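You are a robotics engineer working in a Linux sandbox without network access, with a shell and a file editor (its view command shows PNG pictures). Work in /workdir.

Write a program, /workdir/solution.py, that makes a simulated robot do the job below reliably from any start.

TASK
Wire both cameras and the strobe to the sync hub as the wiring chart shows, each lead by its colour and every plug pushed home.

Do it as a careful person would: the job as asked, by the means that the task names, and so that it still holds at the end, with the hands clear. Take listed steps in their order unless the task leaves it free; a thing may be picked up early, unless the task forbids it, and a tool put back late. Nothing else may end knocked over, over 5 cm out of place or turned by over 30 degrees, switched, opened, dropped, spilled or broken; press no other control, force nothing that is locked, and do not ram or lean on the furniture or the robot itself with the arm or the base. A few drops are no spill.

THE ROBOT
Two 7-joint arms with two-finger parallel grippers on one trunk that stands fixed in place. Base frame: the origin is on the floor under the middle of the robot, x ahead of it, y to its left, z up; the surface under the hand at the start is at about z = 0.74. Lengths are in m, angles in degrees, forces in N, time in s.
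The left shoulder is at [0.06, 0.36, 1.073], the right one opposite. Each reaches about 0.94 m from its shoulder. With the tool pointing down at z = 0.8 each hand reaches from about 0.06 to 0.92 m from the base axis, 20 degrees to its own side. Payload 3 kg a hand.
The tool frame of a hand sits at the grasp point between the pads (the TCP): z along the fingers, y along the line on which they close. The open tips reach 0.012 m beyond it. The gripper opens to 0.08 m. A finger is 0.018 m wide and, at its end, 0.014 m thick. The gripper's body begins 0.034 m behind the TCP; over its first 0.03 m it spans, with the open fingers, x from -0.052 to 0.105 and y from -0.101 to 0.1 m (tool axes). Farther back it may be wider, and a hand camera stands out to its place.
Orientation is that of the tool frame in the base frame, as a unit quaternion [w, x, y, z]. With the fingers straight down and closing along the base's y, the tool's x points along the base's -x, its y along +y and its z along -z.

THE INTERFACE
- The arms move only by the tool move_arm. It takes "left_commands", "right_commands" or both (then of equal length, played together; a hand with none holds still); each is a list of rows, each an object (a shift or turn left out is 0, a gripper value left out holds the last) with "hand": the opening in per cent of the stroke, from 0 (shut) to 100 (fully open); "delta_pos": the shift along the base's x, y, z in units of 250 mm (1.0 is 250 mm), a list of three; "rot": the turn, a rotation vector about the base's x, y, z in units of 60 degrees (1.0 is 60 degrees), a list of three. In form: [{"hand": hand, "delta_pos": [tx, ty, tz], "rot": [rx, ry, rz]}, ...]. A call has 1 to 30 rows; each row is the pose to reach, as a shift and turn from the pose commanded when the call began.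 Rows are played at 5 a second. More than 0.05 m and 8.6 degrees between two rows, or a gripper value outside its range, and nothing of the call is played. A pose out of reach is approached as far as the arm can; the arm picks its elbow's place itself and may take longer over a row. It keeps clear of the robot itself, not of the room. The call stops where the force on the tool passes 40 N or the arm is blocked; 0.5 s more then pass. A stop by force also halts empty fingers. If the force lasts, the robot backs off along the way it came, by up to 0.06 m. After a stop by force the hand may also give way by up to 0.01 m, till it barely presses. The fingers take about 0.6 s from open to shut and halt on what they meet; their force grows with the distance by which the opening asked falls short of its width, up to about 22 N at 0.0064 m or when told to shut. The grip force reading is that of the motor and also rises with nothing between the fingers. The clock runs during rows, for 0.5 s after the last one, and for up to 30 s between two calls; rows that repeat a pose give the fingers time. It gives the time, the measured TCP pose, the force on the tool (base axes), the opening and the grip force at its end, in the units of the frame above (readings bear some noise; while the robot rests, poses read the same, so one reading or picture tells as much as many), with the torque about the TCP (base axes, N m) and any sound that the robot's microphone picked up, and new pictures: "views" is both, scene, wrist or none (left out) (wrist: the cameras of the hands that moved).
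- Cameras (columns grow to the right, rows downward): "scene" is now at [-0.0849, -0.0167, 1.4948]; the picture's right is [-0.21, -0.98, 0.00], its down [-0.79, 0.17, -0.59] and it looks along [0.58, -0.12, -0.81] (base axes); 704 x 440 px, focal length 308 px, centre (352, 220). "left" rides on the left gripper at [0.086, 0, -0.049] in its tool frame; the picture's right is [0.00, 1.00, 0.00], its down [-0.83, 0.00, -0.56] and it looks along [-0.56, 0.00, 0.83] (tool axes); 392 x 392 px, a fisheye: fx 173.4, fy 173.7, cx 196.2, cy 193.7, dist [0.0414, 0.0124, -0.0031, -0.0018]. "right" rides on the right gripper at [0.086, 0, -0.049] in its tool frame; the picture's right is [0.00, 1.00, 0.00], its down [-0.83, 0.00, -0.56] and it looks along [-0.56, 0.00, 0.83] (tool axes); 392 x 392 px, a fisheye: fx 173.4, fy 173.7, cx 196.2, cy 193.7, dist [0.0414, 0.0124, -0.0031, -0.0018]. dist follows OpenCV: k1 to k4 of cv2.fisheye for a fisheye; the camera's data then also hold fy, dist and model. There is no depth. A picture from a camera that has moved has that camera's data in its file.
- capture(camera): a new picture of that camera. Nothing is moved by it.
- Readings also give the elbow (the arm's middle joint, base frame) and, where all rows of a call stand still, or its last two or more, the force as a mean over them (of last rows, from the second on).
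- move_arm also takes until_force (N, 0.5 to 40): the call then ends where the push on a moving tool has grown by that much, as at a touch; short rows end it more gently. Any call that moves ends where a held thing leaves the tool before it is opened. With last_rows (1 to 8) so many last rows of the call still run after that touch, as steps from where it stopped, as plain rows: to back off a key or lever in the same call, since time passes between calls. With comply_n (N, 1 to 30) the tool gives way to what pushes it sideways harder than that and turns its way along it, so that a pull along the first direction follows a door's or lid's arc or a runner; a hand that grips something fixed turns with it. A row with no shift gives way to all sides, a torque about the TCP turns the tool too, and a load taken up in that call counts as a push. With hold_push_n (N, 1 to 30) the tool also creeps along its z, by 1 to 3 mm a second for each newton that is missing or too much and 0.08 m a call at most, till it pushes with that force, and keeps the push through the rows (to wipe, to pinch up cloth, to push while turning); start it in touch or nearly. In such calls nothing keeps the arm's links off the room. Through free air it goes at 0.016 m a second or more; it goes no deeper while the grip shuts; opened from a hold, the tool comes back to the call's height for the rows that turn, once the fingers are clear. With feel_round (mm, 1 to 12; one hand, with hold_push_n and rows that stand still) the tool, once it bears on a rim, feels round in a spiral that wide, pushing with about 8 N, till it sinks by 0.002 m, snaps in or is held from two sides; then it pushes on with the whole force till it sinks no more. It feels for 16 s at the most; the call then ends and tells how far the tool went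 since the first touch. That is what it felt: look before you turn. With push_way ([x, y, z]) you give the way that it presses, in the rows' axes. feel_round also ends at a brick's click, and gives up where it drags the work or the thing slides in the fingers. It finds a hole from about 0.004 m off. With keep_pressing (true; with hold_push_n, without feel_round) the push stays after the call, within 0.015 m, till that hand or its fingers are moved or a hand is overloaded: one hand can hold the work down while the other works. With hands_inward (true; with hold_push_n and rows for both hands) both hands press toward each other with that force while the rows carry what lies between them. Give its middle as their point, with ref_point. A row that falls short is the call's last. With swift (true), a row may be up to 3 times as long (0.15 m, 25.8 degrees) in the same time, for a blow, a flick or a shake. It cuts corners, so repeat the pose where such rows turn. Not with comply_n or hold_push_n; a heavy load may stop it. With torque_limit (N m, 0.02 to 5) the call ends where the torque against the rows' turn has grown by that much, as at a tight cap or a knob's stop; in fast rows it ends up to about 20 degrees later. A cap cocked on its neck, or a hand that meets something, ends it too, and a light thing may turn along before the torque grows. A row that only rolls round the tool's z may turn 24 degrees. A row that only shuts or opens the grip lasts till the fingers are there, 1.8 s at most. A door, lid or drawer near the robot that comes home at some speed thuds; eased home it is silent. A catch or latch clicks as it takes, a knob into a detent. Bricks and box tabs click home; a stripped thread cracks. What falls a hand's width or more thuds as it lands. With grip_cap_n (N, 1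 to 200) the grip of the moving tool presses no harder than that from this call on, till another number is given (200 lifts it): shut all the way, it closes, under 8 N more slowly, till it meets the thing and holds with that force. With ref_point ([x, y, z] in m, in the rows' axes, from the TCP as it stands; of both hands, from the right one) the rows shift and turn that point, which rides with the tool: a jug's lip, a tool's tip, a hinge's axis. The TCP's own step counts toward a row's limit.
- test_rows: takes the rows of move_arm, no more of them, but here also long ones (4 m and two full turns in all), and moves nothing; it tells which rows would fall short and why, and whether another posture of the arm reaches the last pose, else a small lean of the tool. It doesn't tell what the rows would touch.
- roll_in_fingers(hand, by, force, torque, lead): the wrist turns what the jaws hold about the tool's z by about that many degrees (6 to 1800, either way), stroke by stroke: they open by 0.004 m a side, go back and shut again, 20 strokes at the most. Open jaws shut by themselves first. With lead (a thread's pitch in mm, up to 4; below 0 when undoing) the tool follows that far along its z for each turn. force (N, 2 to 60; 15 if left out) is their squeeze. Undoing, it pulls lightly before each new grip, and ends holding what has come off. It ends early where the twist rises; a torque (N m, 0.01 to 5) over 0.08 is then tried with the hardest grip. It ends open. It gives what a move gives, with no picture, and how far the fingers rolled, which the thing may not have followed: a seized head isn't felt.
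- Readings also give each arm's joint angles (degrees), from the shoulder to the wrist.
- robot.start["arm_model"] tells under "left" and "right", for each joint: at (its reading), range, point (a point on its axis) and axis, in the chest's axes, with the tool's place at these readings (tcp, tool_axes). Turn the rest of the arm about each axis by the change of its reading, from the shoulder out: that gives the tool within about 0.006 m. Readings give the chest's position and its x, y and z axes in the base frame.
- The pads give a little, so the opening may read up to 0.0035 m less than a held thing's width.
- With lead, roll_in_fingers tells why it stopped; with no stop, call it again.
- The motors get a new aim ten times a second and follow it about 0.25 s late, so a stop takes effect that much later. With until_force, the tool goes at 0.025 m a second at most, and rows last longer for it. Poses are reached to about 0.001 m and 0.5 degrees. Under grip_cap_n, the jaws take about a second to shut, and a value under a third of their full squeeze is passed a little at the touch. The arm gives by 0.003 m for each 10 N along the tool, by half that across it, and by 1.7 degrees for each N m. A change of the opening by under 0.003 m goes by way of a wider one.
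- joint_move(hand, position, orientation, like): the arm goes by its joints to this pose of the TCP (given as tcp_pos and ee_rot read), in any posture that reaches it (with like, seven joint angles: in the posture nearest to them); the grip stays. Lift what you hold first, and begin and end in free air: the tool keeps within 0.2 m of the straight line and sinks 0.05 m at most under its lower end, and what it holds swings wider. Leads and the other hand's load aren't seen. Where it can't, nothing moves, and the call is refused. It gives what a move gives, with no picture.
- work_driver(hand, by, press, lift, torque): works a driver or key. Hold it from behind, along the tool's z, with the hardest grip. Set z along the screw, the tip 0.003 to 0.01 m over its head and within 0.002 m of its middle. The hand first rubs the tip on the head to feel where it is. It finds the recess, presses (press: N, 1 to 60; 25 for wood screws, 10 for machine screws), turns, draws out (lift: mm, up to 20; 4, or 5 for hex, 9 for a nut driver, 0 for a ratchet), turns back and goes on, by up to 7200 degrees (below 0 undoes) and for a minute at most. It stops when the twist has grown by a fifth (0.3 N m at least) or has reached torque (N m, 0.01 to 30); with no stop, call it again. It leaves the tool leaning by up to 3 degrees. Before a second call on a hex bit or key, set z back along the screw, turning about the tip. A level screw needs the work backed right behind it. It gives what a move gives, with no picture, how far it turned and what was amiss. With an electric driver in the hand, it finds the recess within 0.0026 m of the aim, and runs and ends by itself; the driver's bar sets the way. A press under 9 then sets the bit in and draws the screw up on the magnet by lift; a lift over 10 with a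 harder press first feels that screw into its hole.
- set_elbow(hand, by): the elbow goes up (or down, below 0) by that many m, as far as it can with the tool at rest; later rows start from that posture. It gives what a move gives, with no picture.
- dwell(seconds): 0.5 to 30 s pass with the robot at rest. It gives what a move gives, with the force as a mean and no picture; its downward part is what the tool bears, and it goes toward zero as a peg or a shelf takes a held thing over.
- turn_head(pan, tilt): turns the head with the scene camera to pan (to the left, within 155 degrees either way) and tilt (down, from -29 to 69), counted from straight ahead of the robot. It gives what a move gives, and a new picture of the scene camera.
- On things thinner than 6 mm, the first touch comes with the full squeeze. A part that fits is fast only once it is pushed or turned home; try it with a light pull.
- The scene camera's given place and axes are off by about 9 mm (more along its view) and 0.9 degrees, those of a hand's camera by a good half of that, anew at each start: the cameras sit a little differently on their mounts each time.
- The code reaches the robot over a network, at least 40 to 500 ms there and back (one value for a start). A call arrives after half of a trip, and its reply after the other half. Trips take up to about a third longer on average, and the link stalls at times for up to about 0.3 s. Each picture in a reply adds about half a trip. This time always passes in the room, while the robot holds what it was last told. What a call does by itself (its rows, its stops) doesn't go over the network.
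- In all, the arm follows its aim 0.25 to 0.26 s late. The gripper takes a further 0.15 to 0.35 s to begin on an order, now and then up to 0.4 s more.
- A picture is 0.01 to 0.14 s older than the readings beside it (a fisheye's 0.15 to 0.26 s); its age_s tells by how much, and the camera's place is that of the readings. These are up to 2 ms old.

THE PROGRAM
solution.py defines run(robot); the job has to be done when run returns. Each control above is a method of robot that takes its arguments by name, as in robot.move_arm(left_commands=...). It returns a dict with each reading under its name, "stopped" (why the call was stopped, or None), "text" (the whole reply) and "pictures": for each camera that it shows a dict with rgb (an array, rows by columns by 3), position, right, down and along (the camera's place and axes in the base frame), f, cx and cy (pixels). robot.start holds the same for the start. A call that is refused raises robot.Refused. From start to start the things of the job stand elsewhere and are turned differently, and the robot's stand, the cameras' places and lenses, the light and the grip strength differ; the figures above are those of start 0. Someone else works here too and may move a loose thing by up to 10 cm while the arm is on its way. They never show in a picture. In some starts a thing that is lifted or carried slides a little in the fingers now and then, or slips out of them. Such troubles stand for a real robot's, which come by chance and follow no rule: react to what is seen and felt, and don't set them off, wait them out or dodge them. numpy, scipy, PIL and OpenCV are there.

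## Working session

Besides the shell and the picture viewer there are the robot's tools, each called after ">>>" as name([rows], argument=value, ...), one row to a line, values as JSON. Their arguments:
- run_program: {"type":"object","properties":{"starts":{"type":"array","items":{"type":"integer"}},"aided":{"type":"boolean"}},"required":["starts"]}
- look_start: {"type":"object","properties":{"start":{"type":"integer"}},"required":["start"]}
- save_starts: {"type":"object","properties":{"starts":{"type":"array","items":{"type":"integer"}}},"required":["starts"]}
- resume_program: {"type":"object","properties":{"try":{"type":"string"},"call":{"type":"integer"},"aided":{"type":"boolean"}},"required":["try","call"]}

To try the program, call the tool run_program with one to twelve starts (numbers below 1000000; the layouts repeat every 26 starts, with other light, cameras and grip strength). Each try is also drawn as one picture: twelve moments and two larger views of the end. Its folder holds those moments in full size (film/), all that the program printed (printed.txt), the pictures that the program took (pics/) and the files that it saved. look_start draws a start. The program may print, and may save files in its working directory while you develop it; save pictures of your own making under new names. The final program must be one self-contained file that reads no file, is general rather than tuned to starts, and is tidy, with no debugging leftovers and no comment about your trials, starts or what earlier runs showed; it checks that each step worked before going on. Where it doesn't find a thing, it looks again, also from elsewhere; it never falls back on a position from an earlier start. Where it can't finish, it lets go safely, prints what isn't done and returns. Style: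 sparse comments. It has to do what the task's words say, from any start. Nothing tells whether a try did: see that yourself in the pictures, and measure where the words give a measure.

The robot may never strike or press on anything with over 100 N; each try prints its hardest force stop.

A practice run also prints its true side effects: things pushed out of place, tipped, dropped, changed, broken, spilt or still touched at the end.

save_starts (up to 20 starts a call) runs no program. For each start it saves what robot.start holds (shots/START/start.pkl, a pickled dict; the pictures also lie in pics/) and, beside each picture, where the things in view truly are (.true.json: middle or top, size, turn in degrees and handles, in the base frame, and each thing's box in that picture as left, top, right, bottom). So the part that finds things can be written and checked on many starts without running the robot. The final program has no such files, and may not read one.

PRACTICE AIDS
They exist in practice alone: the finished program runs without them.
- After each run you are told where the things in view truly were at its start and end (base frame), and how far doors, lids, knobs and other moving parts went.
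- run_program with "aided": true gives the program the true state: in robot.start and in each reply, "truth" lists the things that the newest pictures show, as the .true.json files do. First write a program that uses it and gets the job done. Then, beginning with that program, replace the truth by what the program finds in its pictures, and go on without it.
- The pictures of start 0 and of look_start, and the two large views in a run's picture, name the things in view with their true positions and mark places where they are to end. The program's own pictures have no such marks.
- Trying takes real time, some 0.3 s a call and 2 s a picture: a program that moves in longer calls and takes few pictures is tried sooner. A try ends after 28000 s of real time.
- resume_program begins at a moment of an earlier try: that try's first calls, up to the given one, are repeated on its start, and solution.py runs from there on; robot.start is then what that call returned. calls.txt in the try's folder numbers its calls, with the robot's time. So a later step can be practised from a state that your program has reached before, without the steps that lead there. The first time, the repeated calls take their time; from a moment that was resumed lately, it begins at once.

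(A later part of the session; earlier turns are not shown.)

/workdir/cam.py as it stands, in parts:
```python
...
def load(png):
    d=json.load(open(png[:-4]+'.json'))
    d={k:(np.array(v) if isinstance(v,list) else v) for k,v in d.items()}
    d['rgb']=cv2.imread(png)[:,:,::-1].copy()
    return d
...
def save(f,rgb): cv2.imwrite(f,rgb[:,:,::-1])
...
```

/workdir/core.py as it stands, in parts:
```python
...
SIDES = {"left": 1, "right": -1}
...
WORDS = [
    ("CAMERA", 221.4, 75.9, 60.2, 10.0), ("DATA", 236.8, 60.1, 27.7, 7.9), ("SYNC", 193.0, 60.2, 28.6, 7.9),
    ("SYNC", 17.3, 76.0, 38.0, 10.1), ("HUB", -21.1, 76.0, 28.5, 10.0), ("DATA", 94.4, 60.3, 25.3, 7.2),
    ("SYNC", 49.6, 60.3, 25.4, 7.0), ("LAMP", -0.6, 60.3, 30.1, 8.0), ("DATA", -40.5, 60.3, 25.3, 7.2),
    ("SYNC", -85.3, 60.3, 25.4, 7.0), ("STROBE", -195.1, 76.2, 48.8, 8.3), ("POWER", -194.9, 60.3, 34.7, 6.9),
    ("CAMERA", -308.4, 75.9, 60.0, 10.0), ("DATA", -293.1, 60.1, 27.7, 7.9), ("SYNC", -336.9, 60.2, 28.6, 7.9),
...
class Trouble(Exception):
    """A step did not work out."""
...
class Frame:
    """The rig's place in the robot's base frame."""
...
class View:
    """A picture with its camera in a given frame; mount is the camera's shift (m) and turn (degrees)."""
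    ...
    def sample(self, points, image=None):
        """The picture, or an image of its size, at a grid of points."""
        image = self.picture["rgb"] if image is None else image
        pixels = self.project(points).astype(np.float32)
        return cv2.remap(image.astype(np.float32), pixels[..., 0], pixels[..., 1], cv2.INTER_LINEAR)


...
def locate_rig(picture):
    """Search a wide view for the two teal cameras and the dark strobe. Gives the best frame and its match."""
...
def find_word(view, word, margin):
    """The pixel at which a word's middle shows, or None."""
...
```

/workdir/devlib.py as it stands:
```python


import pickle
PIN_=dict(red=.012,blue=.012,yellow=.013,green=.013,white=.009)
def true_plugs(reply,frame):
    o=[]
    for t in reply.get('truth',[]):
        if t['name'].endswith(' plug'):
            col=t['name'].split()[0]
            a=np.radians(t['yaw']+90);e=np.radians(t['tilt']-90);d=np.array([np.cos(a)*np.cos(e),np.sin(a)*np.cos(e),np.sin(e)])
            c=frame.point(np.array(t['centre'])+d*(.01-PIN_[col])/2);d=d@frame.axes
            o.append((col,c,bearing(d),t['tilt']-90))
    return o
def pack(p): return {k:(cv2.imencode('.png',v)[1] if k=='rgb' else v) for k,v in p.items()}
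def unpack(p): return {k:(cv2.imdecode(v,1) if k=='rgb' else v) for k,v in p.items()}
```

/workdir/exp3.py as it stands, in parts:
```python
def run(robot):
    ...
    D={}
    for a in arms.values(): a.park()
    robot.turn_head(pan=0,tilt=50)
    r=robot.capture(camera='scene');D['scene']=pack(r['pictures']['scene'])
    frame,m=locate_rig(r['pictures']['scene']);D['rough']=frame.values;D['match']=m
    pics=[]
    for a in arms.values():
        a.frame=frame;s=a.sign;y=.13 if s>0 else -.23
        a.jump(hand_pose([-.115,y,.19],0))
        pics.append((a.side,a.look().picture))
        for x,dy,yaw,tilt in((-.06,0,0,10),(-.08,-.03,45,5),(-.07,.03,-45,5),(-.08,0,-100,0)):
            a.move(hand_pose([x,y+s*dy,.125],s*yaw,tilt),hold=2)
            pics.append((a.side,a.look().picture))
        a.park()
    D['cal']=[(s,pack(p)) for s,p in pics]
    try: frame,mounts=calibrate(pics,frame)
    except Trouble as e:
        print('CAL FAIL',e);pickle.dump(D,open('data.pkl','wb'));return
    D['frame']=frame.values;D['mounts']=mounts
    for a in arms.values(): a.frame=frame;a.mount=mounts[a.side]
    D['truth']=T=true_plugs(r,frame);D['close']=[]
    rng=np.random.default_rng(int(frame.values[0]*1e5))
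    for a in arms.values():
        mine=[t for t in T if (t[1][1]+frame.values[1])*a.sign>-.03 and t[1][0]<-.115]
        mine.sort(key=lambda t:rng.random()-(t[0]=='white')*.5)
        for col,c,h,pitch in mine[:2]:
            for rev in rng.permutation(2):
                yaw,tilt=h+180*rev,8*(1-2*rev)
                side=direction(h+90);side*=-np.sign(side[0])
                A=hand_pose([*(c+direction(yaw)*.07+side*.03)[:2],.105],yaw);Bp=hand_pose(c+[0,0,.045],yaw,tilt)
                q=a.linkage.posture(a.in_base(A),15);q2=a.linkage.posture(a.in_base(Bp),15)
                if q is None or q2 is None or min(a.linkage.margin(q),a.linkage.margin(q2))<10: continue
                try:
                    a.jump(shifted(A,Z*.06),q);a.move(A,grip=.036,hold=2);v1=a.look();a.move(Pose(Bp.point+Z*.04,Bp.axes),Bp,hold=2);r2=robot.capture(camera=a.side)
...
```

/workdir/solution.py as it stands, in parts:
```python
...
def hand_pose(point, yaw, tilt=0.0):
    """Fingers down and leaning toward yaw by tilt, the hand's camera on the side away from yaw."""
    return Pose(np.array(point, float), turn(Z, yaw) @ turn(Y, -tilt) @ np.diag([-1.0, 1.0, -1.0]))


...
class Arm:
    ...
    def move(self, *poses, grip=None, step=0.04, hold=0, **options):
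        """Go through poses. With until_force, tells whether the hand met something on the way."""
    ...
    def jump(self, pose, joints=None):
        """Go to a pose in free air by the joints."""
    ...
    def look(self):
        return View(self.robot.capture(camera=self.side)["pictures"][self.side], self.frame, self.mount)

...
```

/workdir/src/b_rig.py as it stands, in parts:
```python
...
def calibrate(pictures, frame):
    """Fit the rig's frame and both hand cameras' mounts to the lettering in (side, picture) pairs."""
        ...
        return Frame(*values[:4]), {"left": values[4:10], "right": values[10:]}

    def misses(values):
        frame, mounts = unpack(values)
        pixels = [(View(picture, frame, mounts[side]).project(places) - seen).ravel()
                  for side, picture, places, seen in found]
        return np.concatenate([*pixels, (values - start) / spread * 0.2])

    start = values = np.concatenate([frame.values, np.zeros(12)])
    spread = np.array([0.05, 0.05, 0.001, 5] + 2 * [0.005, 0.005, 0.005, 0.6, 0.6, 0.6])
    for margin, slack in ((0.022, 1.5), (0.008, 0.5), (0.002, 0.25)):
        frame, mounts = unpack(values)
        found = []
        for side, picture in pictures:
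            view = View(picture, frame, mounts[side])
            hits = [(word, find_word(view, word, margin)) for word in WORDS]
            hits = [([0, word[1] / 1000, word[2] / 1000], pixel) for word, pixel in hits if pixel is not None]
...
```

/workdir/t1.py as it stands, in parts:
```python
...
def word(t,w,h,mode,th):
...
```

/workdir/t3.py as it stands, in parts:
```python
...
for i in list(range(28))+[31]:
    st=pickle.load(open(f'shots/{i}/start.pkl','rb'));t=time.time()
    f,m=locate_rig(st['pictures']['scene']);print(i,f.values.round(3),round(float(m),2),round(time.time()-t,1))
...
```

>>> run_program(starts=[27,28,29,30], aided=true)

```text
start 27: the program ran to its end; ended at 100 s after 52 calls; force stops 0; side effects: none; picture: runs/009_start27/film.png
truly, at the start (base frame, m): red lead middle [0.454, 0.106, 0.743]; red plug middle [0.441, 0.279, 0.747], turned 4.0 degrees; red plug middle [0.467, -0.067, 0.747], turned -176.0 degrees; green lead middle [0.534, -0.237, 0.743]; green plug middle [0.509, -0.035, 0.746], turned 7.0 degrees; green plug middle [0.562, -0.439, 0.746], turned -173.0 degrees; white lead middle [0.548, -0.053, 0.745]; white plug middle [0.551, 0.128, 0.746], turned 12.0 degrees; white plug middle [0.544, -0.234, 0.747], turned -164.0 degrees; blue lead middle [0.544, -0.036, 0.743]; blue plug middle [0.477, 0.154, 0.747], turned 9.0 degrees; blue plug middle [0.611, -0.227, 0.747], turned -172.0 degrees; yellow lead middle [0.591, 0.072, 0.743]; yellow plug middle [0.576, 0.245, 0.746], turned 5.0 degrees; yellow plug middle [0.607, -0.101, 0.746], turned -175.0 degrees; lens middle [0.565, 0.405, 0.759], turned 90.0 degrees
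truly, at the end (base frame, m): red lead middle [0.454, 0.106, 0.743]; red plug middle [0.441, 0.279, 0.747], turned 4.0 degrees; red plug middle [0.467, -0.067, 0.747], turned -176.0 degrees; green lead middle [0.534, -0.237, 0.743]; green plug middle [0.509, -0.035, 0.746], turned 7.0 degrees; green plug middle [0.562, -0.439, 0.746], turned -173.0 degrees; white lead middle [0.548, -0.053, 0.745]; white plug middle [0.551, 0.128, 0.746], turned 12.0 degrees; white plug middle [0.544, -0.234, 0.747], turned -164.0 degrees; blue lead middle [0.544, -0.036, 0.743]; blue plug middle [0.477, 0.154, 0.747], turned 9.0 degrees; blue plug middle [0.611, -0.227, 0.747], turned -172.0 degrees; yellow lead middle [0.591, 0.072, 0.743]; yellow plug middle [0.576, 0.245, 0.746], turned 5.0 degrees; yellow plug middle [0.607, -0.101, 0.746], turned -175.0 degrees; diffuser cap middle [0.485, 0.49, 0.746], turned 90.0 degrees
[ 0.6957 -0.0019  0.7398 -0.1243] [ 0.0063  0.0039  0.0002 -0.3757] 0.69

start 28: the program ran to its end; ended at 68 s after 46 calls; force stops 0; side effects: none; picture: runs/009_start28/film.png
truly, at the start (base frame, m): red lead middle [0.369, 0.003, 0.743]; red plug middle [0.376, 0.177, 0.747], turned -2.0 degrees; red plug middle [0.362, -0.17, 0.747], turned 178.0 degrees; green lead middle [0.513, -0.157, 0.745]; green plug middle [0.58, 0.034, 0.746], turned -26.0 degrees; green plug middle [0.504, -0.355, 0.746], turned -170.0 degrees; white lead middle [0.462, 0.029, 0.743]; white plug middle [0.487, 0.214, 0.746], turned -8.0 degrees; white plug middle [0.441, -0.157, 0.746], turned 173.0 degrees; blue lead middle [0.523, -0.071, 0.743]; blue plug middle [0.522, 0.131, 0.747], turned -9.0 degrees; blue plug middle [0.555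, -0.271, 0.747], turned -172.0 degrees; yellow lead middle [0.544, 0.12, 0.743]; yellow plug middle [0.54, 0.294, 0.746], turned -1.0 degrees; yellow plug middle [0.567, -0.052, 0.746], turned -171.0 degrees; wiring chart middle [0.822, 0.082, 0.873], turned -77.0 degrees
truly, at the end (base frame, m): red lead middle [0.369, 0.003, 0.743]; red plug middle [0.376, 0.177, 0.747], turned -2.0 degrees; red plug middle [0.362, -0.17, 0.747], turned 178.0 degrees; green lead middle [0.513, -0.157, 0.745]; green plug middle [0.58, 0.034, 0.746], turned -26.0 degrees; green plug middle [0.504, -0.355, 0.746], turned -170.0 degrees; white lead middle [0.462, 0.029, 0.743]; white plug middle [0.487, 0.214, 0.746], turned -8.0 degrees; white plug middle [0.441, -0.157, 0.746], turned 173.0 degrees; blue lead middle [0.523, -0.071, 0.743]; blue plug middle [0.522, 0.131, 0.747], turned -9.0 degrees; blue plug middle [0.555, -0.271, 0.747], turned -172.0 degrees; yellow lead middle [0.544, 0.12, 0.743]; yellow plug middle [0.54, 0.294, 0.746], turned -1.0 degrees; yellow plug middle [0.567, -0.052, 0.746], turned -171.0 degrees; diffuser cap middle [0.385, 0.54, 0.746], turned 90.0 degrees
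[ 0.5956  0.0482  0.7394 -0.0747] [-0.0076 -0.0122  0.0006  0.5747] 0.69

start 29: the program ran to its end; ended at 36 s after 26 calls; force stops 0; side effects: none; picture: runs/009_start29/film.png
truly, at the start (base frame, m): red lead middle [0.378, 0.202, 0.745]; red plug middle [0.386, 0.375, 0.747], turned -4.0 degrees; red plug middle [0.351, 0.032, 0.748], turned 161.0 degrees; green lead middle [0.361, -0.048, 0.744]; green plug middle [0.365, 0.156, 0.746], turned 1.0 degrees; green plug middle [0.359, -0.252, 0.746], turned -179.0 degrees; white lead middle [0.471, 0.085, 0.743]; white plug middle [0.433, 0.268, 0.746], turned 12.0 degrees; white plug middle [0.508, -0.098, 0.746], turned -168.0 degrees; blue lead middle [0.374, 0.016, 0.743]; blue plug middle [0.317, 0.21, 0.747], turned 13.0 degrees; blue plug middle [0.424, -0.181, 0.747], turned -166.0 degrees; yellow lead middle [0.52, 0.201, 0.743]; yellow plug middle [0.526, 0.375, 0.746], turned -2.0 degrees; yellow plug middle [0.516, 0.028, 0.746], turned 178.0 degrees; wiring chart middle [0.73, -0.03, 0.873], turned -86.0 degrees
truly, at the end (base frame, m): red lead middle [0.378, 0.202, 0.745]; red plug middle [0.386, 0.375, 0.747], turned -4.0 degrees; red plug middle [0.351, 0.032, 0.748], turned 161.0 degrees; green lead middle [0.361, -0.048, 0.744]; green plug middle [0.365, 0.156, 0.746], turned 1.0 degrees; green plug middle [0.359, -0.252, 0.746], turned -179.0 degrees; white lead middle [0.471, 0.085, 0.743]; white plug middle [0.433, 0.268, 0.746], turned 12.0 degrees; white plug middle [0.508, -0.098, 0.746], turned -168.0 degrees; blue lead middle [0.374, 0.016, 0.743]; blue plug middle [0.317, 0.21, 0.747], turned 13.0 degrees; blue plug middle [0.424, -0.181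, 0.747], turned -166.0 degrees; yellow lead middle [0.52, 0.201, 0.743]; yellow plug middle [0.526, 0.375, 0.746], turned -2.0 degrees; yellow plug middle [0.516, 0.028, 0.746], turned 178.0 degrees; lens middle [0.415, 0.505, 0.759], turned 90.0 degrees
truly, parts that move: tag box left inner wall turns from 90 (shut) to 0 (open) degrees: 0 at the start, 0 to 0 on the way, 0 at the end
CAL FAIL too little of the devices' lettering is seen

start 30: the program ran to its end; ended at 42 s after 26 calls; force stops 0; side effects: none; picture: runs/009_start30/film.png
truly, at the start (base frame, m): red lead middle [0.429, 0.057, 0.743]; red plug middle [0.458, 0.228, 0.747], turned -9.0 degrees; red plug middle [0.4, -0.114, 0.747], turned 170.0 degrees; green lead middle [0.426, -0.057, 0.744]; green plug middle [0.437, 0.146, 0.746], turned -4.0 degrees; green plug middle [0.416, -0.261, 0.746], turned 177.0 degrees; white lead middle [0.546, -0.125, 0.743]; white plug middle [0.549, 0.056, 0.746], turned 13.0 degrees; white plug middle [0.493, -0.303, 0.746], turned 162.0 degrees; blue lead middle [0.541, -0.121, 0.744]; blue plug middle [0.526, 0.081, 0.747], turned -5.0 degrees; blue plug middle [0.562, -0.323, 0.747], turned 176.0 degrees; yellow lead middle [0.613, -0.026, 0.743]; yellow plug middle [0.625, 0.148, 0.746], turned -2.0 degrees; yellow plug middle [0.602, -0.199, 0.746], turned 176.0 degrees; wiring chart middle [0.866, 0.045, 0.873], turned -93.0 degrees
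truly, at the end (base frame, m): red lead middle [0.429, 0.057, 0.743]; red plug middle [0.458, 0.228, 0.747], turned -9.0 degrees; red plug middle [0.4, -0.114, 0.747], turned 170.0 degrees; green lead middle [0.426, -0.057, 0.744]; green plug middle [0.437, 0.146, 0.746], turned -4.0 degrees; green plug middle [0.416, -0.261, 0.746], turned 177.0 degrees; white lead middle [0.546, -0.125, 0.743]; white plug middle [0.549, 0.056, 0.746], turned 13.0 degrees; white plug middle [0.493, -0.303, 0.746], turned 162.0 degrees; blue lead middle [0.541, -0.121, 0.744]; blue plug middle [0.526, 0.081, 0.747], turned -5.0 degrees; blue plug middle [0.562, -0.323, 0.747], turned 176.0 degrees; yellow lead middle [0.613, -0.026, 0.743]; yellow plug middle [0.625, 0.148, 0.746], turned -2.0 degrees; yellow plug middle [0.602, -0.199, 0.746], turned 176.0 degrees; diffuser cap middle [0.435, 0.49, 0.746], turned 90.0 degrees
CAL FAIL too little of the devices' lettering is seen
```

```bash
cd /workdir && cat > build.sh <<'E'
#!/bin/bash
cat src/*.py > core.py; cat devlib.py >> core.py
E
chmod +x build.sh; ./build.sh; cat > t4.py <<'E'
from core import *
import cam,sys
rows=[]
for n in (29,30):
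    D=pickle.load(open(f'runs/009_start{n}/data.pkl','rb'));f=Frame(*D['rough']);print(D['rough'],D['match'])
    for s,p in D['cal']:
        v=View(unpack(p),f);print(s,[w[0] for w in WORDS if find_word(v,w,.022) is not None])
    rows.append(np.hstack([unpack(D['cal'][i][1])['rgb'][::-1,::-1] for i in (1,2,6,7)]))
cam.save('v/a.png',np.vstack(rows))
E
python t4.py
```

```text
[0.554 0.084 0.74  0.5  ] 0.6162703707814217
left []
left ['CAMERA', 'DATA', 'SYNC', 'SYNC', 'HUB', 'DATA', 'SYNC', 'LAMP']
left ['SYNC', 'HUB', 'DATA', 'SYNC', 'LAMP', 'DATA']
left ['CAMERA', 'DATA', 'SYNC', 'DATA']
left ['DATA']
right ['STROBE']
right ['POWER', 'DATA', 'SYNC']
right ['POWER']
right ['STROBE', 'POWER', 'DATA', 'SYNC']
right []
[ 0.654 -0.01   0.74  -1.   ] 0.6656416058540344
left []
left ['CAMERA', 'DATA', 'SYNC', 'SYNC', 'HUB', 'DATA', 'SYNC', 'LAMP']
left ['SYNC', 'HUB', 'DATA', 'SYNC', 'LAMP', 'DATA']
left ['CAMERA', 'DATA', 'SYNC', 'DATA']
left []
right ['STROBE']
right ['POWER', 'DATA', 'SYNC']
right ['STROBE', 'POWER']
right ['DATA', 'SYNC']
right []
```

View /workdir/v/a.png

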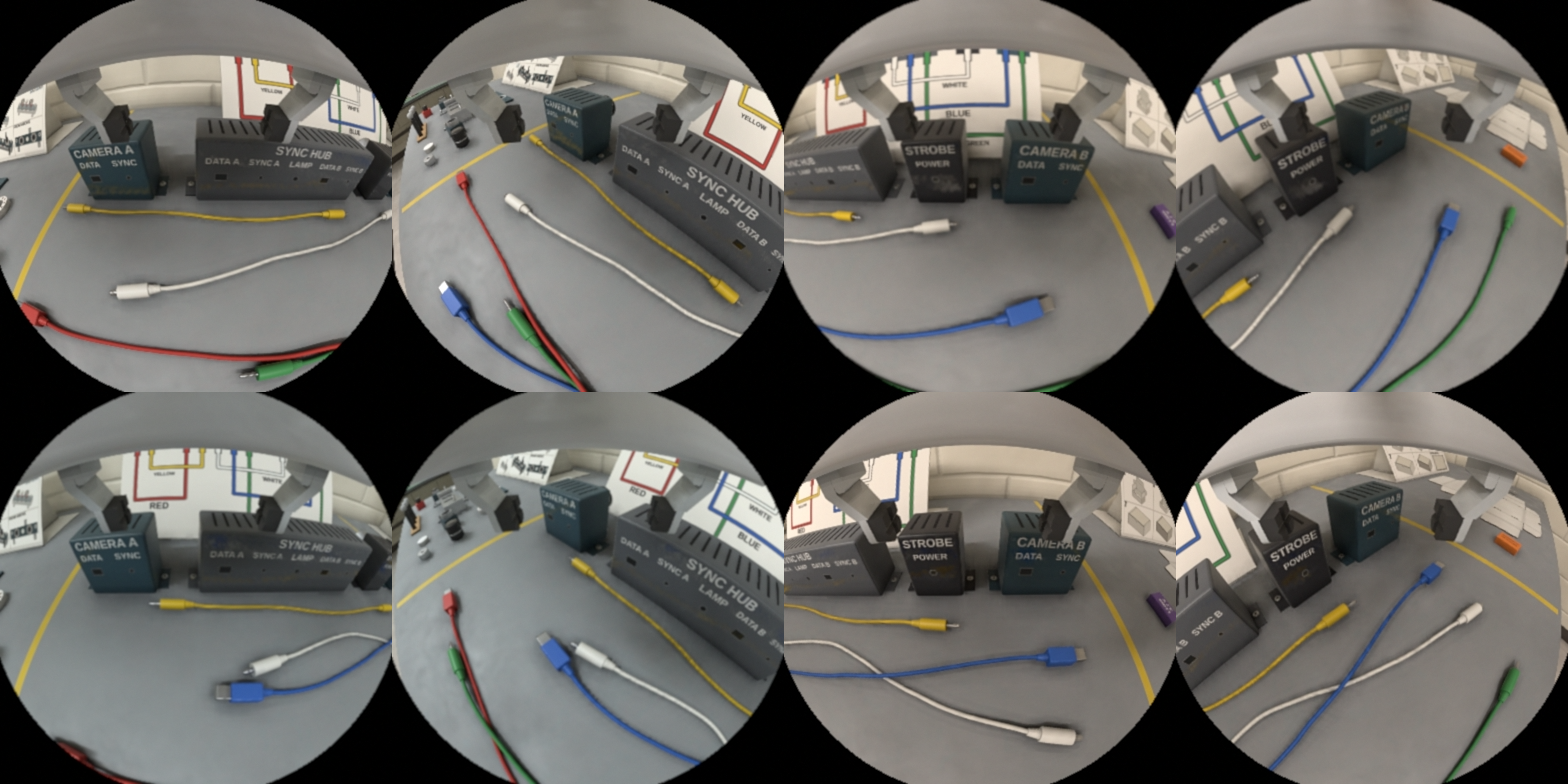

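```bash
cd /workdir && python - <<'E'
s=open('src/b_rig.py').read()
old=s[s.index("    start = values = np.concatenate"):]
new='''    def read_words(frame, mounts, margin, pictures):
        found = []
        for side, picture in pictures:
            view = View(picture, frame, mounts[side])
            hits = [(word, find_word(view, word, margin)) for word in WORDS]
            hits = [([0, word[1] / 1000, word[2] / 1000], pixel) for word, pixel in hits if pixel is not None]
            if hits:
                found.append((side, picture, *map(np.array, zip(*hits))))
        return found

    def count(found, sides=SIDES):
        return sum(len(places) for side, _, places, _ in found if side in sides)

    guesses = [np.concatenate([frame.values + [shift, 0, 0, 0], np.zeros(12)]) for shift in (0, -0.012, 0.012)]
    start = values = max(guesses, key=lambda guess: count(read_words(*unpack(guess), 0.022, pictures[::3])))
    spread = np.array([0.05, 0.05, 0.001, 5] + 2 * [0.005, 0.005, 0.005, 0.6, 0.6, 0.6])
    for margin, slack in ((0.022, 1.5), (0.008, 0.5), (0.002, 0.25)):
        found = read_words(*unpack(values), margin, pictures)
        fit = least_squares(misses, values, x_scale=spread, loss="cauchy", f_scale=slack)
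        values = fit.x
    if min(count(found, [side]) for side in SIDES) < 12 or np.median(np.abs(fit.fun)) > 0.5:
        raise Trouble("the devices' lettering is not seen well enough")
    return unpack(values)
'''
open('src/b_rig.py','w').write(s.replace(old,new))
E
./build.sh; cat > t4.py <<'E'
from core import *
import cam,sys,glob,time
for f in sorted(glob.glob('runs/009_start*/data.pkl')):
    D=pickle.load(open(f,'rb'));fr=Frame(*D['rough']);t=time.time()
    pics=[(s,unpack(p)) for s,p in D['cal']]
    fr,m=calibrate(pics,fr);print(f,fr.values.round(4),(D['rough']-fr.values).round(3),time.time()-t)
    print([sum(find_word(View(p,fr,m[s]),w,.002) is not None for w in WORDS) for s,p in pics])
    print((m['left']*[1e3,1e3,1e3,1,1,1]).round(1),(m['right']*[1e3,1e3,1e3,1,1,1]).round(1))
E
python t4.py
```

```text
runs/009_start27/data.pkl [ 0.6957 -0.0019  0.7398 -0.1243] [ 0.006  0.004  0.    -0.376] 3.698477029800415
[0, 8, 6, 4, 3, 1, 6, 4, 5, 3]
[-2.4 -0.9 -3.   0.1 -0.1 -0. ] [ 4.6 -1.2  0.6  0.4  0.2  0.4]
runs/009_start28/data.pkl [ 0.5956  0.0482  0.7394 -0.0747] [-0.008 -0.012  0.001  0.575] 3.0466670989990234
[0, 6, 6, 4, 1, 2, 5, 3, 5, 3]
[ 1.3  1.   0.2 -0.3  0.   0.1] [ 2.7 -1.1  5.3 -0.1 -0.5 -0.2]
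runs/009_start29/data.pkl [ 0.5456  0.0976  0.7393 -0.0994] [ 0.008 -0.014  0.001  0.599] 3.3499600887298584
[1, 8, 6, 4, 2, 2, 5, 3, 4, 3]
[ 0.  -0.6  2.3  0.2  0.6  0.3] [ 3.4 -1.1  6.  -0.2 -0.2  0.3]
runs/009_start30/data.pkl [ 0.6454 -0.0026  0.7391 -0.1365] [ 0.009 -0.007  0.001 -0.864] 3.925508975982666
[0, 8, 6, 4, 3, 2, 4, 4, 5, 3]
[-1.2 -2.8 -1.   0.5 -0.1 -0.3] [-5.8  5.6  9.5  0.4 -0.2  0.1]
```

```bash
cd /workdir && cat > t5.py <<'E'
from core import *
import cam,json
ims=[]
for i in range(26):
    st=pickle.load(open(f'shots/{i}/start.pkl','rb'));p=st['pictures']['scene']
    f,m=locate_rig(p)
    xs,ys=np.arange(.02,-.32,-.002),np.arange(.34,-.46,-.002)
    G=np.dstack([*np.meshgrid(xs,ys,indexing='ij'),np.full((len(xs),len(ys)),.004)])
    im=View(p,f).sample(G).clip(0,255).astype(np.uint8).copy()
    for d in (.04,.11): im[int((.02+d)/.002),::6]=(255,0,255)
    cv2.putText(im,str(i),(3,160),0,.6,(255,255,255),2)
    ims.append(im)
ims+=[ims[0]*0]*2
cam.save('v/a.png',np.vstack([np.hstack(ims[i:i+4]) for i in range(0,28,4)]))
E
python t5.py
```

```text
(no output)
```

View /workdir/v/a.png

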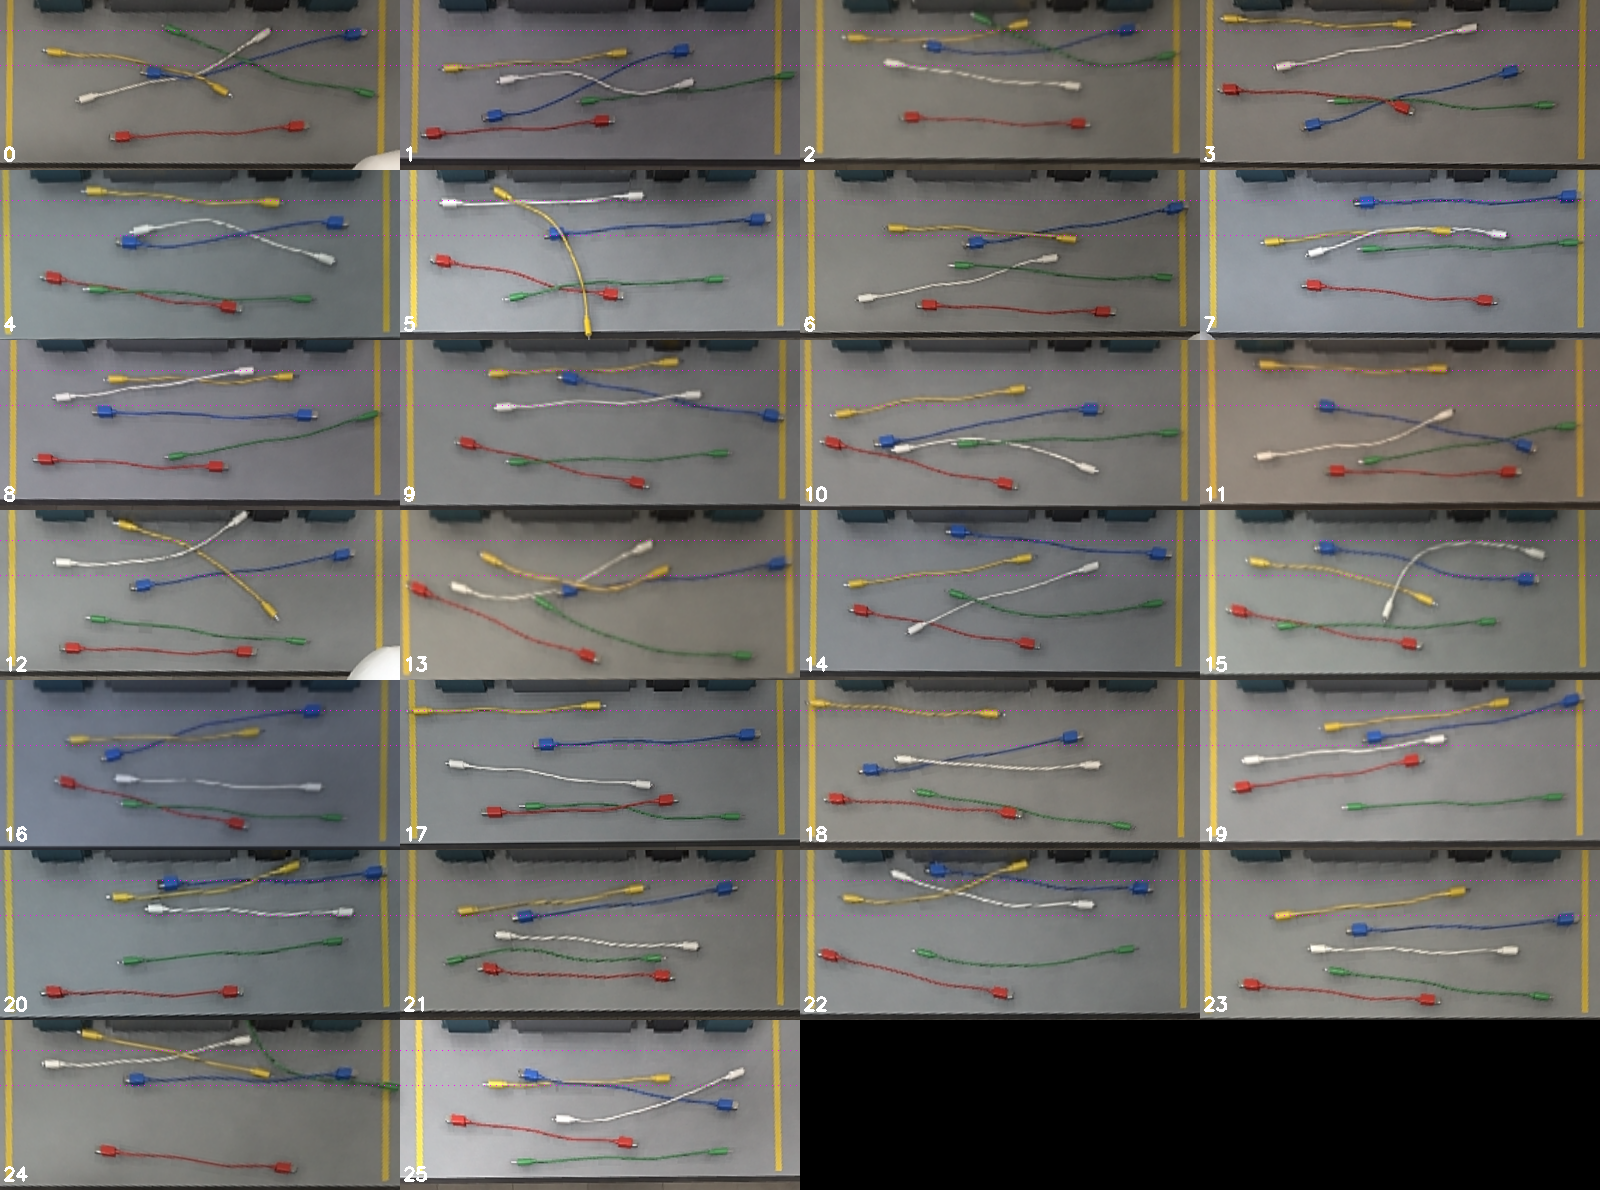

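```bash
cd /workdir && python - <<'E'
s=open('exp3.py').read()
s=s.replace("""        a.jump(hand_pose([-.115,y,.19],0))
        pics.append((a.side,a.look().picture))
        for x,dy,yaw,tilt in((-.06,0,0,10),(-.08,-.03,45,5),(-.07,.03,-45,5),(-.08,0,-100,0)):
            a.move(hand_pose([x,y+s*dy,.125],s*yaw,tilt),hold=2)""","""        a.jump(hand_pose([-.115,y,.19],0))
        pics.append((a.side,a.look().picture))
        for x,dy,yaw,tilt in((-.055,.03,0,8),(-.07,.0,45,5),(-.055,-.12,0,8),(-.07,-.03,-45,5),(-.1,-.06,-85,0)):
            a.move(hand_pose([x,y+s*dy,.12],s*yaw,tilt),hold=2)""").replace("mine[:2]","mine[:1]")
open('exp3.py','w').write(s)
E
cat src/*.py devlib.py exp3.py > solution.py
```

```text
(no output)
```

>>> run_program(starts=[5,7,13,16,17,24], aided=true)

```text
start 5: the program ran to its end; ended at 72 s after 44 calls; force stops 0; side effects: none; picture: runs/010_start5/film.png
truly, at the start (base frame, m): red lead middle [0.501, 0.088, 0.743]; red plug middle [0.533, 0.258, 0.747], turned -9.0 degrees; red plug middle [0.464, -0.081, 0.747], turned 172.0 degrees; green lead middle [0.487, -0.089, 0.744]; green plug middle [0.461, 0.112, 0.746], turned 11.0 degrees; green plug middle [0.496, -0.293, 0.746], turned -177.0 degrees; white lead middle [0.656, 0.057, 0.743]; white plug middle [0.65, 0.244, 0.746], turned 0.0 degrees; white plug middle [0.663, -0.13, 0.746], turned -178.0 degrees; blue lead middle [0.605, -0.173, 0.743]; blue plug middle [0.588, 0.03, 0.747], turned 5.0 degrees; blue plug middle [0.615, -0.376, 0.747], turned -179.0 degrees; yellow lead middle [0.556, 0.022, 0.75]; yellow plug middle [0.671, 0.142, 0.746], turned -26.0 degrees; yellow plug middle [0.397, -0.033, 0.746], turned 91.0 degrees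; lens middle [0.565, 0.405, 0.759], turned 90.0 degrees
truly, at the end (base frame, m): red lead middle [0.501, 0.088, 0.743]; red plug middle [0.533, 0.258, 0.747], turned -9.0 degrees; red plug middle [0.464, -0.081, 0.747], turned 172.0 degrees; green lead middle [0.487, -0.089, 0.744]; green plug middle [0.461, 0.112, 0.746], turned 11.0 degrees; green plug middle [0.496, -0.293, 0.746], turned -177.0 degrees; white lead middle [0.656, 0.057, 0.743]; white plug middle [0.65, 0.244, 0.746], turned 0.0 degrees; white plug middle [0.663, -0.13, 0.746], turned -178.0 degrees; blue lead middle [0.605, -0.173, 0.743]; blue plug middle [0.588, 0.03, 0.747], turned 5.0 degrees; blue plug middle [0.615, -0.376, 0.747], turned -179.0 degrees; yellow lead middle [0.556, 0.022, 0.75]; yellow plug middle [0.671, 0.142, 0.746], turned -26.0 degrees; yellow plug middle [0.397, -0.033, 0.746], turned 91.0 degrees; diffuser cap middle [0.485, 0.49, 0.746], turned 90.0 degrees
[ 0.6946 -0.0011  0.7416  0.1478] [-0.0066 -0.0049 -0.0016 -0.6478] 0.72

start 7: the program ran to its end; ended at 81 s after 44 calls; force stops 0; side effects: none; picture: runs/010_start7/film.png
truly, at the start (base frame, m): red lead middle [0.321, 0.042, 0.743]; red plug middle [0.336, 0.215, 0.747], turned -5.0 degrees; red plug middle [0.306, -0.131, 0.747], turned 175.0 degrees; green lead middle [0.415, -0.099, 0.743]; green plug middle [0.41, 0.105, 0.746], turned 2.0 degrees; green plug middle [0.423, -0.303, 0.746], turned -178.0 degrees; white lead middle [0.443, 0.029, 0.744]; white plug middle [0.402, 0.209, 0.746], turned 17.0 degrees; white plug middle [0.439, -0.156, 0.746], turned 171.0 degrees; blue lead middle [0.507, -0.094, 0.743]; blue plug middle [0.501, 0.109, 0.747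], turned 2.0 degrees; blue plug middle [0.514, -0.298, 0.747], turned -177.0 degrees; yellow lead middle [0.442, 0.126, 0.743]; yellow plug middle [0.423, 0.299, 0.746], turned 6.0 degrees; yellow plug middle [0.446, -0.048, 0.746], turned 177.0 degrees; wiring chart middle [0.745, 0.143, 0.873], turned -85.0 degrees
truly, at the end (base frame, m): red lead middle [0.321, 0.042, 0.743]; red plug middle [0.336, 0.215, 0.747], turned -5.0 degrees; red plug middle [0.306, -0.131, 0.747], turned 175.0 degrees; green lead middle [0.415, -0.099, 0.743]; green plug middle [0.41, 0.105, 0.746], turned 2.0 degrees; green plug middle [0.423, -0.303, 0.746], turned -178.0 degrees; white lead middle [0.443, 0.029, 0.744]; white plug middle [0.402, 0.209, 0.746], turned 17.0 degrees; white plug middle [0.439, -0.156, 0.746], turned 171.0 degrees; blue lead middle [0.507, -0.094, 0.743]; blue plug middle [0.501, 0.109, 0.747], turned 2.0 degrees; blue plug middle [0.514, -0.298, 0.747], turned -177.0 degrees; yellow lead middle [0.442, 0.126, 0.743]; yellow plug middle [0.423, 0.299, 0.746], turned 6.0 degrees; yellow plug middle [0.446, -0.048, 0.746], turned 177.0 degrees; lens middle [0.415, 0.505, 0.759], turned 90.0 degrees
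truly, parts that move: tag box left inner wall turns from 90 (shut) to 0 (open) degrees: 0 at the start, 0 to 0 on the way, 0 at the end
[0.5445 0.0982 0.7395 0.0441] [ 0.0115 -0.0162  0.0005 -0.5441] 0.75

start 13: the program ran to its end; ended at 65 s after 44 calls; force stops 0; side effects: none; picture: runs/010_start13/film.png
truly, at the start (base frame, m): red lead middle [0.497, 0.131, 0.743]; red plug middle [0.563, 0.291, 0.747], turned -22.0 degrees; red plug middle [0.434, -0.031, 0.747], turned 160.0 degrees; green lead middle [0.466, -0.132, 0.743]; green plug middle [0.539, 0.057, 0.746], turned -30.0 degrees; green plug middle [0.435, -0.332, 0.746], turned 175.0 degrees; white lead middle [0.577, 0.032, 0.743]; white plug middle [0.565, 0.213, 0.746], turned -16.0 degrees; white plug middle [0.643, -0.14, 0.746], turned -158.0 degrees; blue lead middle [0.587, -0.197, 0.743]; blue plug middle [0.56, 0.005, 0.747], turned 9.0 degrees; blue plug middle [0.611, -0.399, 0.747], turned -173.0 degrees; yellow lead middle [0.576, -0.008, 0.75]; yellow plug middle [0.622, 0.156, 0.746], turned -24.0 degrees; yellow plug middle [0.596, -0.173, 0.746], turned -158.0 degrees; motion logger middle [0.535, -0.52, 0.748], turned -10.0 degrees
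truly, at the end (base frame, m): red lead middle [0.497, 0.131, 0.743]; red plug middle [0.563, 0.291, 0.747], turned -22.0 degrees; red plug middle [0.434, -0.031, 0.747], turned 160.0 degrees; green lead middle [0.466, -0.132, 0.743]; green plug middle [0.539, 0.057, 0.746], turned -30.0 degrees; green plug middle [0.435, -0.332, 0.746], turned 175.0 degrees; white lead middle [0.577, 0.032, 0.743]; white plug middle [0.565, 0.213, 0.746], turned -16.0 degrees; white plug middle [0.643, -0.14, 0.746], turned -158.0 degrees; blue lead middle [0.587, -0.197, 0.743]; blue plug middle [0.56, 0.005, 0.747], turned 9.0 degrees; blue plug middle [0.611, -0.399, 0.747], turned -173.0 degrees; yellow lead middle [0.576, -0.008, 0.75]; yellow plug middle [0.622, 0.156, 0.746], turned -24.0 degrees; yellow plug middle [0.596, -0.173, 0.746], turned -158.0 degrees; diffuser cap middle [0.485, 0.49, 0.746], turned 90.0 degrees
[ 0.6947 -0.001   0.7407  0.0641] [ 0.0233 -0.003  -0.0007 -2.0641] 0.65

start 16: the program ran to its end; ended at 55 s after 37 calls; force stops 0; side effects: none; picture: runs/010_start16/film.png
truly, at the start (base frame, m): red lead middle [0.375, 0.035, 0.743]; red plug middle [0.416, 0.204, 0.747], turned -13.0 degrees; red plug middle [0.335, -0.133, 0.747], turned 167.0 degrees; green lead middle [0.361, -0.122, 0.743]; green plug middle [0.374, 0.081, 0.746], turned -5.0 degrees; green plug middle [0.347, -0.326, 0.746], turned 176.0 degrees; white lead middle [0.416, -0.096, 0.743]; white plug middle [0.423, 0.091, 0.746], turned -3.0 degrees; white plug middle [0.407, -0.282, 0.746], turned 177.0 degrees; blue lead middle [0.525, -0.08, 0.743]; blue plug middle [0.469, 0.114, 0.747], turned 14.0 degrees; blue plug middle [0.554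, -0.281, 0.747], turned -179.0 degrees; yellow lead middle [0.505, 0.012, 0.744]; yellow plug middle [0.5, 0.185, 0.746], turned 4.0 degrees; yellow plug middle [0.514, -0.162, 0.746], turned -175.0 degrees; wiring chart middle [0.801, 0.041, 0.873], turned -104.0 degrees
truly, at the end (base frame, m): red lead middle [0.375, 0.035, 0.743]; red plug middle [0.416, 0.204, 0.747], turned -13.0 degrees; red plug middle [0.335, -0.133, 0.747], turned 167.0 degrees; green lead middle [0.361, -0.122, 0.743]; green plug middle [0.374, 0.081, 0.746], turned -5.0 degrees; green plug middle [0.347, -0.326, 0.746], turned 176.0 degrees; white lead middle [0.416, -0.096, 0.743]; white plug middle [0.423, 0.091, 0.746], turned -3.0 degrees; white plug middle [0.407, -0.282, 0.746], turned 177.0 degrees; blue lead middle [0.525, -0.08, 0.743]; blue plug middle [0.469, 0.114, 0.747], turned 14.0 degrees; blue plug middle [0.554, -0.281, 0.747], turned -179.0 degrees; yellow lead middle [0.505, 0.012, 0.744]; yellow plug middle [0.5, 0.185, 0.746], turned 4.0 degrees; yellow plug middle [0.514, -0.162, 0.746], turned -175.0 degrees; diffuser cap middle [0.385, 0.49, 0.746], turned 90.0 degrees
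[ 0.5954 -0.0021  0.7395 -0.0951] [0.0206 0.0001 0.0005 0.5951] 0.68

start 17: the program ran to its end; ended at 69 s after 44 calls; force stops 0; side effects: none; picture: runs/010_start17/film.png
truly, at the start (base frame, m): red lead middle [0.358, 0.034, 0.744]; red plug middle [0.352, 0.207, 0.747], turned 0.0 degrees; red plug middle [0.373, -0.139, 0.747], turned -174.0 degrees; green lead middle [0.355, -0.071, 0.743]; green plug middle [0.364, 0.131, 0.746], turned 2.0 degrees; green plug middle [0.34, -0.273, 0.746], turned 180.0 degrees; white lead middle [0.427, 0.093, 0.743]; white plug middle [0.448, 0.279, 0.746], turned -7.0 degrees; white plug middle [0.405, -0.092, 0.746], turned 173.0 degrees; blue lead middle [0.495, -0.102, 0.743]; blue plug middle [0.487, 0.102, 0.747], turned 2.0 degrees; blue plug middle [0.503, -0.305, 0.747], turned -178.0 degrees; yellow lead middle [0.559, 0.178, 0.743]; yellow plug middle [0.555, 0.352, 0.746], turned 1.0 degrees; yellow plug middle [0.564, 0.004, 0.746], turned -179.0 degrees; logger battery middle [0.555, -0.48, 0.748], turned 7.0 degrees
truly, at the end (base frame, m): red lead middle [0.358, 0.034, 0.744]; red plug middle [0.352, 0.207, 0.747], turned 0.0 degrees; red plug middle [0.373, -0.139, 0.747], turned -174.0 degrees; green lead middle [0.355, -0.071, 0.743]; green plug middle [0.364, 0.131, 0.746], turned 2.0 degrees; green plug middle [0.34, -0.273, 0.746], turned 180.0 degrees; white lead middle [0.427, 0.093, 0.743]; white plug middle [0.448, 0.279, 0.746], turned -7.0 degrees; white plug middle [0.405, -0.092, 0.746], turned 173.0 degrees; blue lead middle [0.495, -0.102, 0.743]; blue plug middle [0.487, 0.102, 0.747], turned 2.0 degrees; blue plug middle [0.503, -0.305, 0.747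], turned -178.0 degrees; yellow lead middle [0.559, 0.178, 0.743]; yellow plug middle [0.555, 0.352, 0.746], turned 1.0 degrees; yellow plug middle [0.564, 0.004, 0.746], turned -179.0 degrees; diffuser cap middle [0.385, 0.54, 0.746], turned 90.0 degrees
[ 0.5952  0.0476  0.7402 -0.1189] [ 0.0128  0.0084 -0.0002 -0.8811] 0.78

start 24: the program ran to its end; ended at 55 s after 37 calls; force stops 0; side effects: none; picture: runs/010_start24/film.png
truly, at the start (base frame, m): red lead middle [0.293, -0.049, 0.743]; red plug middle [0.31, 0.123, 0.747], turned -5.0 degrees; red plug middle [0.277, -0.222, 0.747], turned 175.0 degrees; green lead middle [0.476, -0.242, 0.765]; green plug middle [0.572, -0.092, 0.834], turned 2.0 degrees; green plug middle [0.435, -0.433, 0.746], turned 170.0 degrees; white lead middle [0.494, 0.044, 0.743]; white plug middle [0.479, 0.23, 0.746], turned 0.0 degrees; white plug middle [0.524, -0.14, 0.746], turned -172.0 degrees; blue lead middle [0.453, -0.136, 0.743]; blue plug middle [0.448, 0.067, 0.747], turned 2.0 degrees; blue plug middle [0.459, -0.339, 0.747], turned -177.0 degrees; yellow lead middle [0.5, -0.011, 0.744]; yellow plug middle [0.536, 0.159, 0.746], turned -10.0 degrees; yellow plug middle [0.461, -0.18, 0.746], turned 166.0 degrees; wiring chart middle [0.812, 0.082, 0.873], turned -90.0 degrees
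truly, at the end (base frame, m): red lead middle [0.293, -0.049, 0.743]; red plug middle [0.31, 0.123, 0.747], turned -5.0 degrees; red plug middle [0.277, -0.222, 0.747], turned 175.0 degrees; green lead middle [0.476, -0.242, 0.765]; green plug middle [0.572, -0.092, 0.834], turned 2.0 degrees; green plug middle [0.435, -0.433, 0.746], turned 170.0 degrees; white lead middle [0.494, 0.044, 0.743]; white plug middle [0.479, 0.23, 0.746], turned 0.0 degrees; white plug middle [0.524, -0.14, 0.746], turned -172.0 degrees; blue lead middle [0.453, -0.136, 0.743]; blue plug middle [0.448, 0.067, 0.747], turned 2.0 degrees; blue plug middle [0.459, -0.339, 0.747], turned -177.0 degrees; yellow lead middle [0.5, -0.011, 0.744]; yellow plug middle [0.536, 0.159, 0.746], turned -10.0 degrees; yellow plug middle [0.461, -0.18, 0.746], turned 166.0 degrees; camera module middle [0.415, 0.485, 0.761], turned -76.0 degrees
[ 0.5453 -0.0023  0.7391 -0.0637] [0.0107 0.0083 0.0009 0.0637] 0.64
```

```bash
cd /workdir && cat > data.py <<'E'
from core import *
import glob,os
def load_all():
    out={}
    for f in sorted(glob.glob('runs/0[01][09]_start*/data.pkl')):
        D=pickle.load(open(f,'rb'))
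        if 'frame' not in D: continue
        fr=Frame(*D['frame']);n=len(D['cal'])//2
        D['looks']=[View(unpack(D['cal'][i][1]),fr,D['mounts'][D['cal'][i][0]]) for i in (0,n)]
        D['closes']=[(col,c,h,pitch,rev,View(unpack(a),fr,D['mounts'][s]),View(unpack(b),fr,D['mounts'][s]),T) for s,col,c,h,pitch,rev,a,b,T in D['close']]
        out[f.split('/')[1]]=D
    return out
E
cat > t6.py <<'E'
from data import *
import cam
A=load_all();S={};ims=[];cl=[]
xs,ys=np.arange(.03,-.34,-.001),np.arange(.36,-.48,-.001)
G=np.dstack([*np.meshgrid(xs,ys,indexing='ij'),np.full((len(xs),len(ys)),.006)])
for k,D in A.items():
    maps=[v.sample(G) for v in D['looks']]
    ims.append(np.where((ys>-.05)[None,:,None],*maps).astype(np.uint8))
    for v,m,sel in zip(D['looks'],maps,(ys>-.05,ys<-.05)):
        b=np.median(m[60:300,sel],axis=(0,1))
        pts=[(col,c) for col,c,h,p in D['truth'] if (c[1]>-.05)==sel[0] ]
        pts+=[('teal',np.array([0,.215 if sel[0] else -.315,.02])),('tape',np.array([-.15,.315 if sel[0] else -.425,0]))]
        for col,c in pts:
            p=v.sample((c+np.random.uniform(-.003,.003,(20,3)))[None])[0].mean(0)/b
            S.setdefault(col,[]).append(p)
    for col,c,h,pitch,rev,a,b,T in D['closes']:
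        cl.append(np.hstack([v.picture['rgb'][::-1,::-1][90:390,46:346] for v in (a,b)]))
for col,p in S.items():
    p=np.array(p);m=p.mean(1);c=p/m[:,None]-1
    u,w=c@[2,-1,-1]/6**.5,c@[0,1,-1]/2**.5
    print(col,len(p),'lum',np.percentile(m,[0,10,50,100]).round(2),'sat',np.percentile(np.hypot(u,w),[0,10,50,100]).round(2),'hue',np.percentile(np.degrees(np.arctan2(w,u)+1)%360-57.3,[0,10,50,90,100]).round())
cam.save('v/a.png',np.vstack([np.hstack(ims[i:i+2]) for i in range(0,8,2)]))
print(len(cl));cam.save('v/b.png',np.vstack([np.hstack(cl[i:i+3]) for i in range(0,15,3)]))
E
python t6.py
```

```text
red 16 lum [0.73 0.81 0.95 1.06] sat [0.53 0.62 0.7  0.88] hue [-0.  1.  1.  2.  2.]
green 16 lum [0.52 0.6  0.72 0.75] sat [0.   0.44 0.48 0.51] hue [ 40. 125. 127. 129. 129.]
white 16 lum [1.4  1.48 1.63 1.82] sat [0.01 0.02 0.04 0.05] hue [-24.  24.  31.  37.  38.]
blue 16 lum [0.56 0.67 0.74 0.93] sat [0.59 0.71 0.75 0.8 ] hue [221. 221. 221. 222. 223.]
yellow 16 lum [0.88 0.99 1.16 1.27] sat [0.64 0.65 0.69 0.76] hue [47. 47. 48. 48. 49.]
teal 16 lum [0.28 0.28 0.34 0.35] sat [0.28 0.29 0.31 0.33] hue [192. 195. 198. 201. 203.]
tape 16 lum [1.03 1.04 1.08 1.15] sat [0.16 0.24 0.44 0.62] hue [46. 47. 48. 48. 49.]
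17
```

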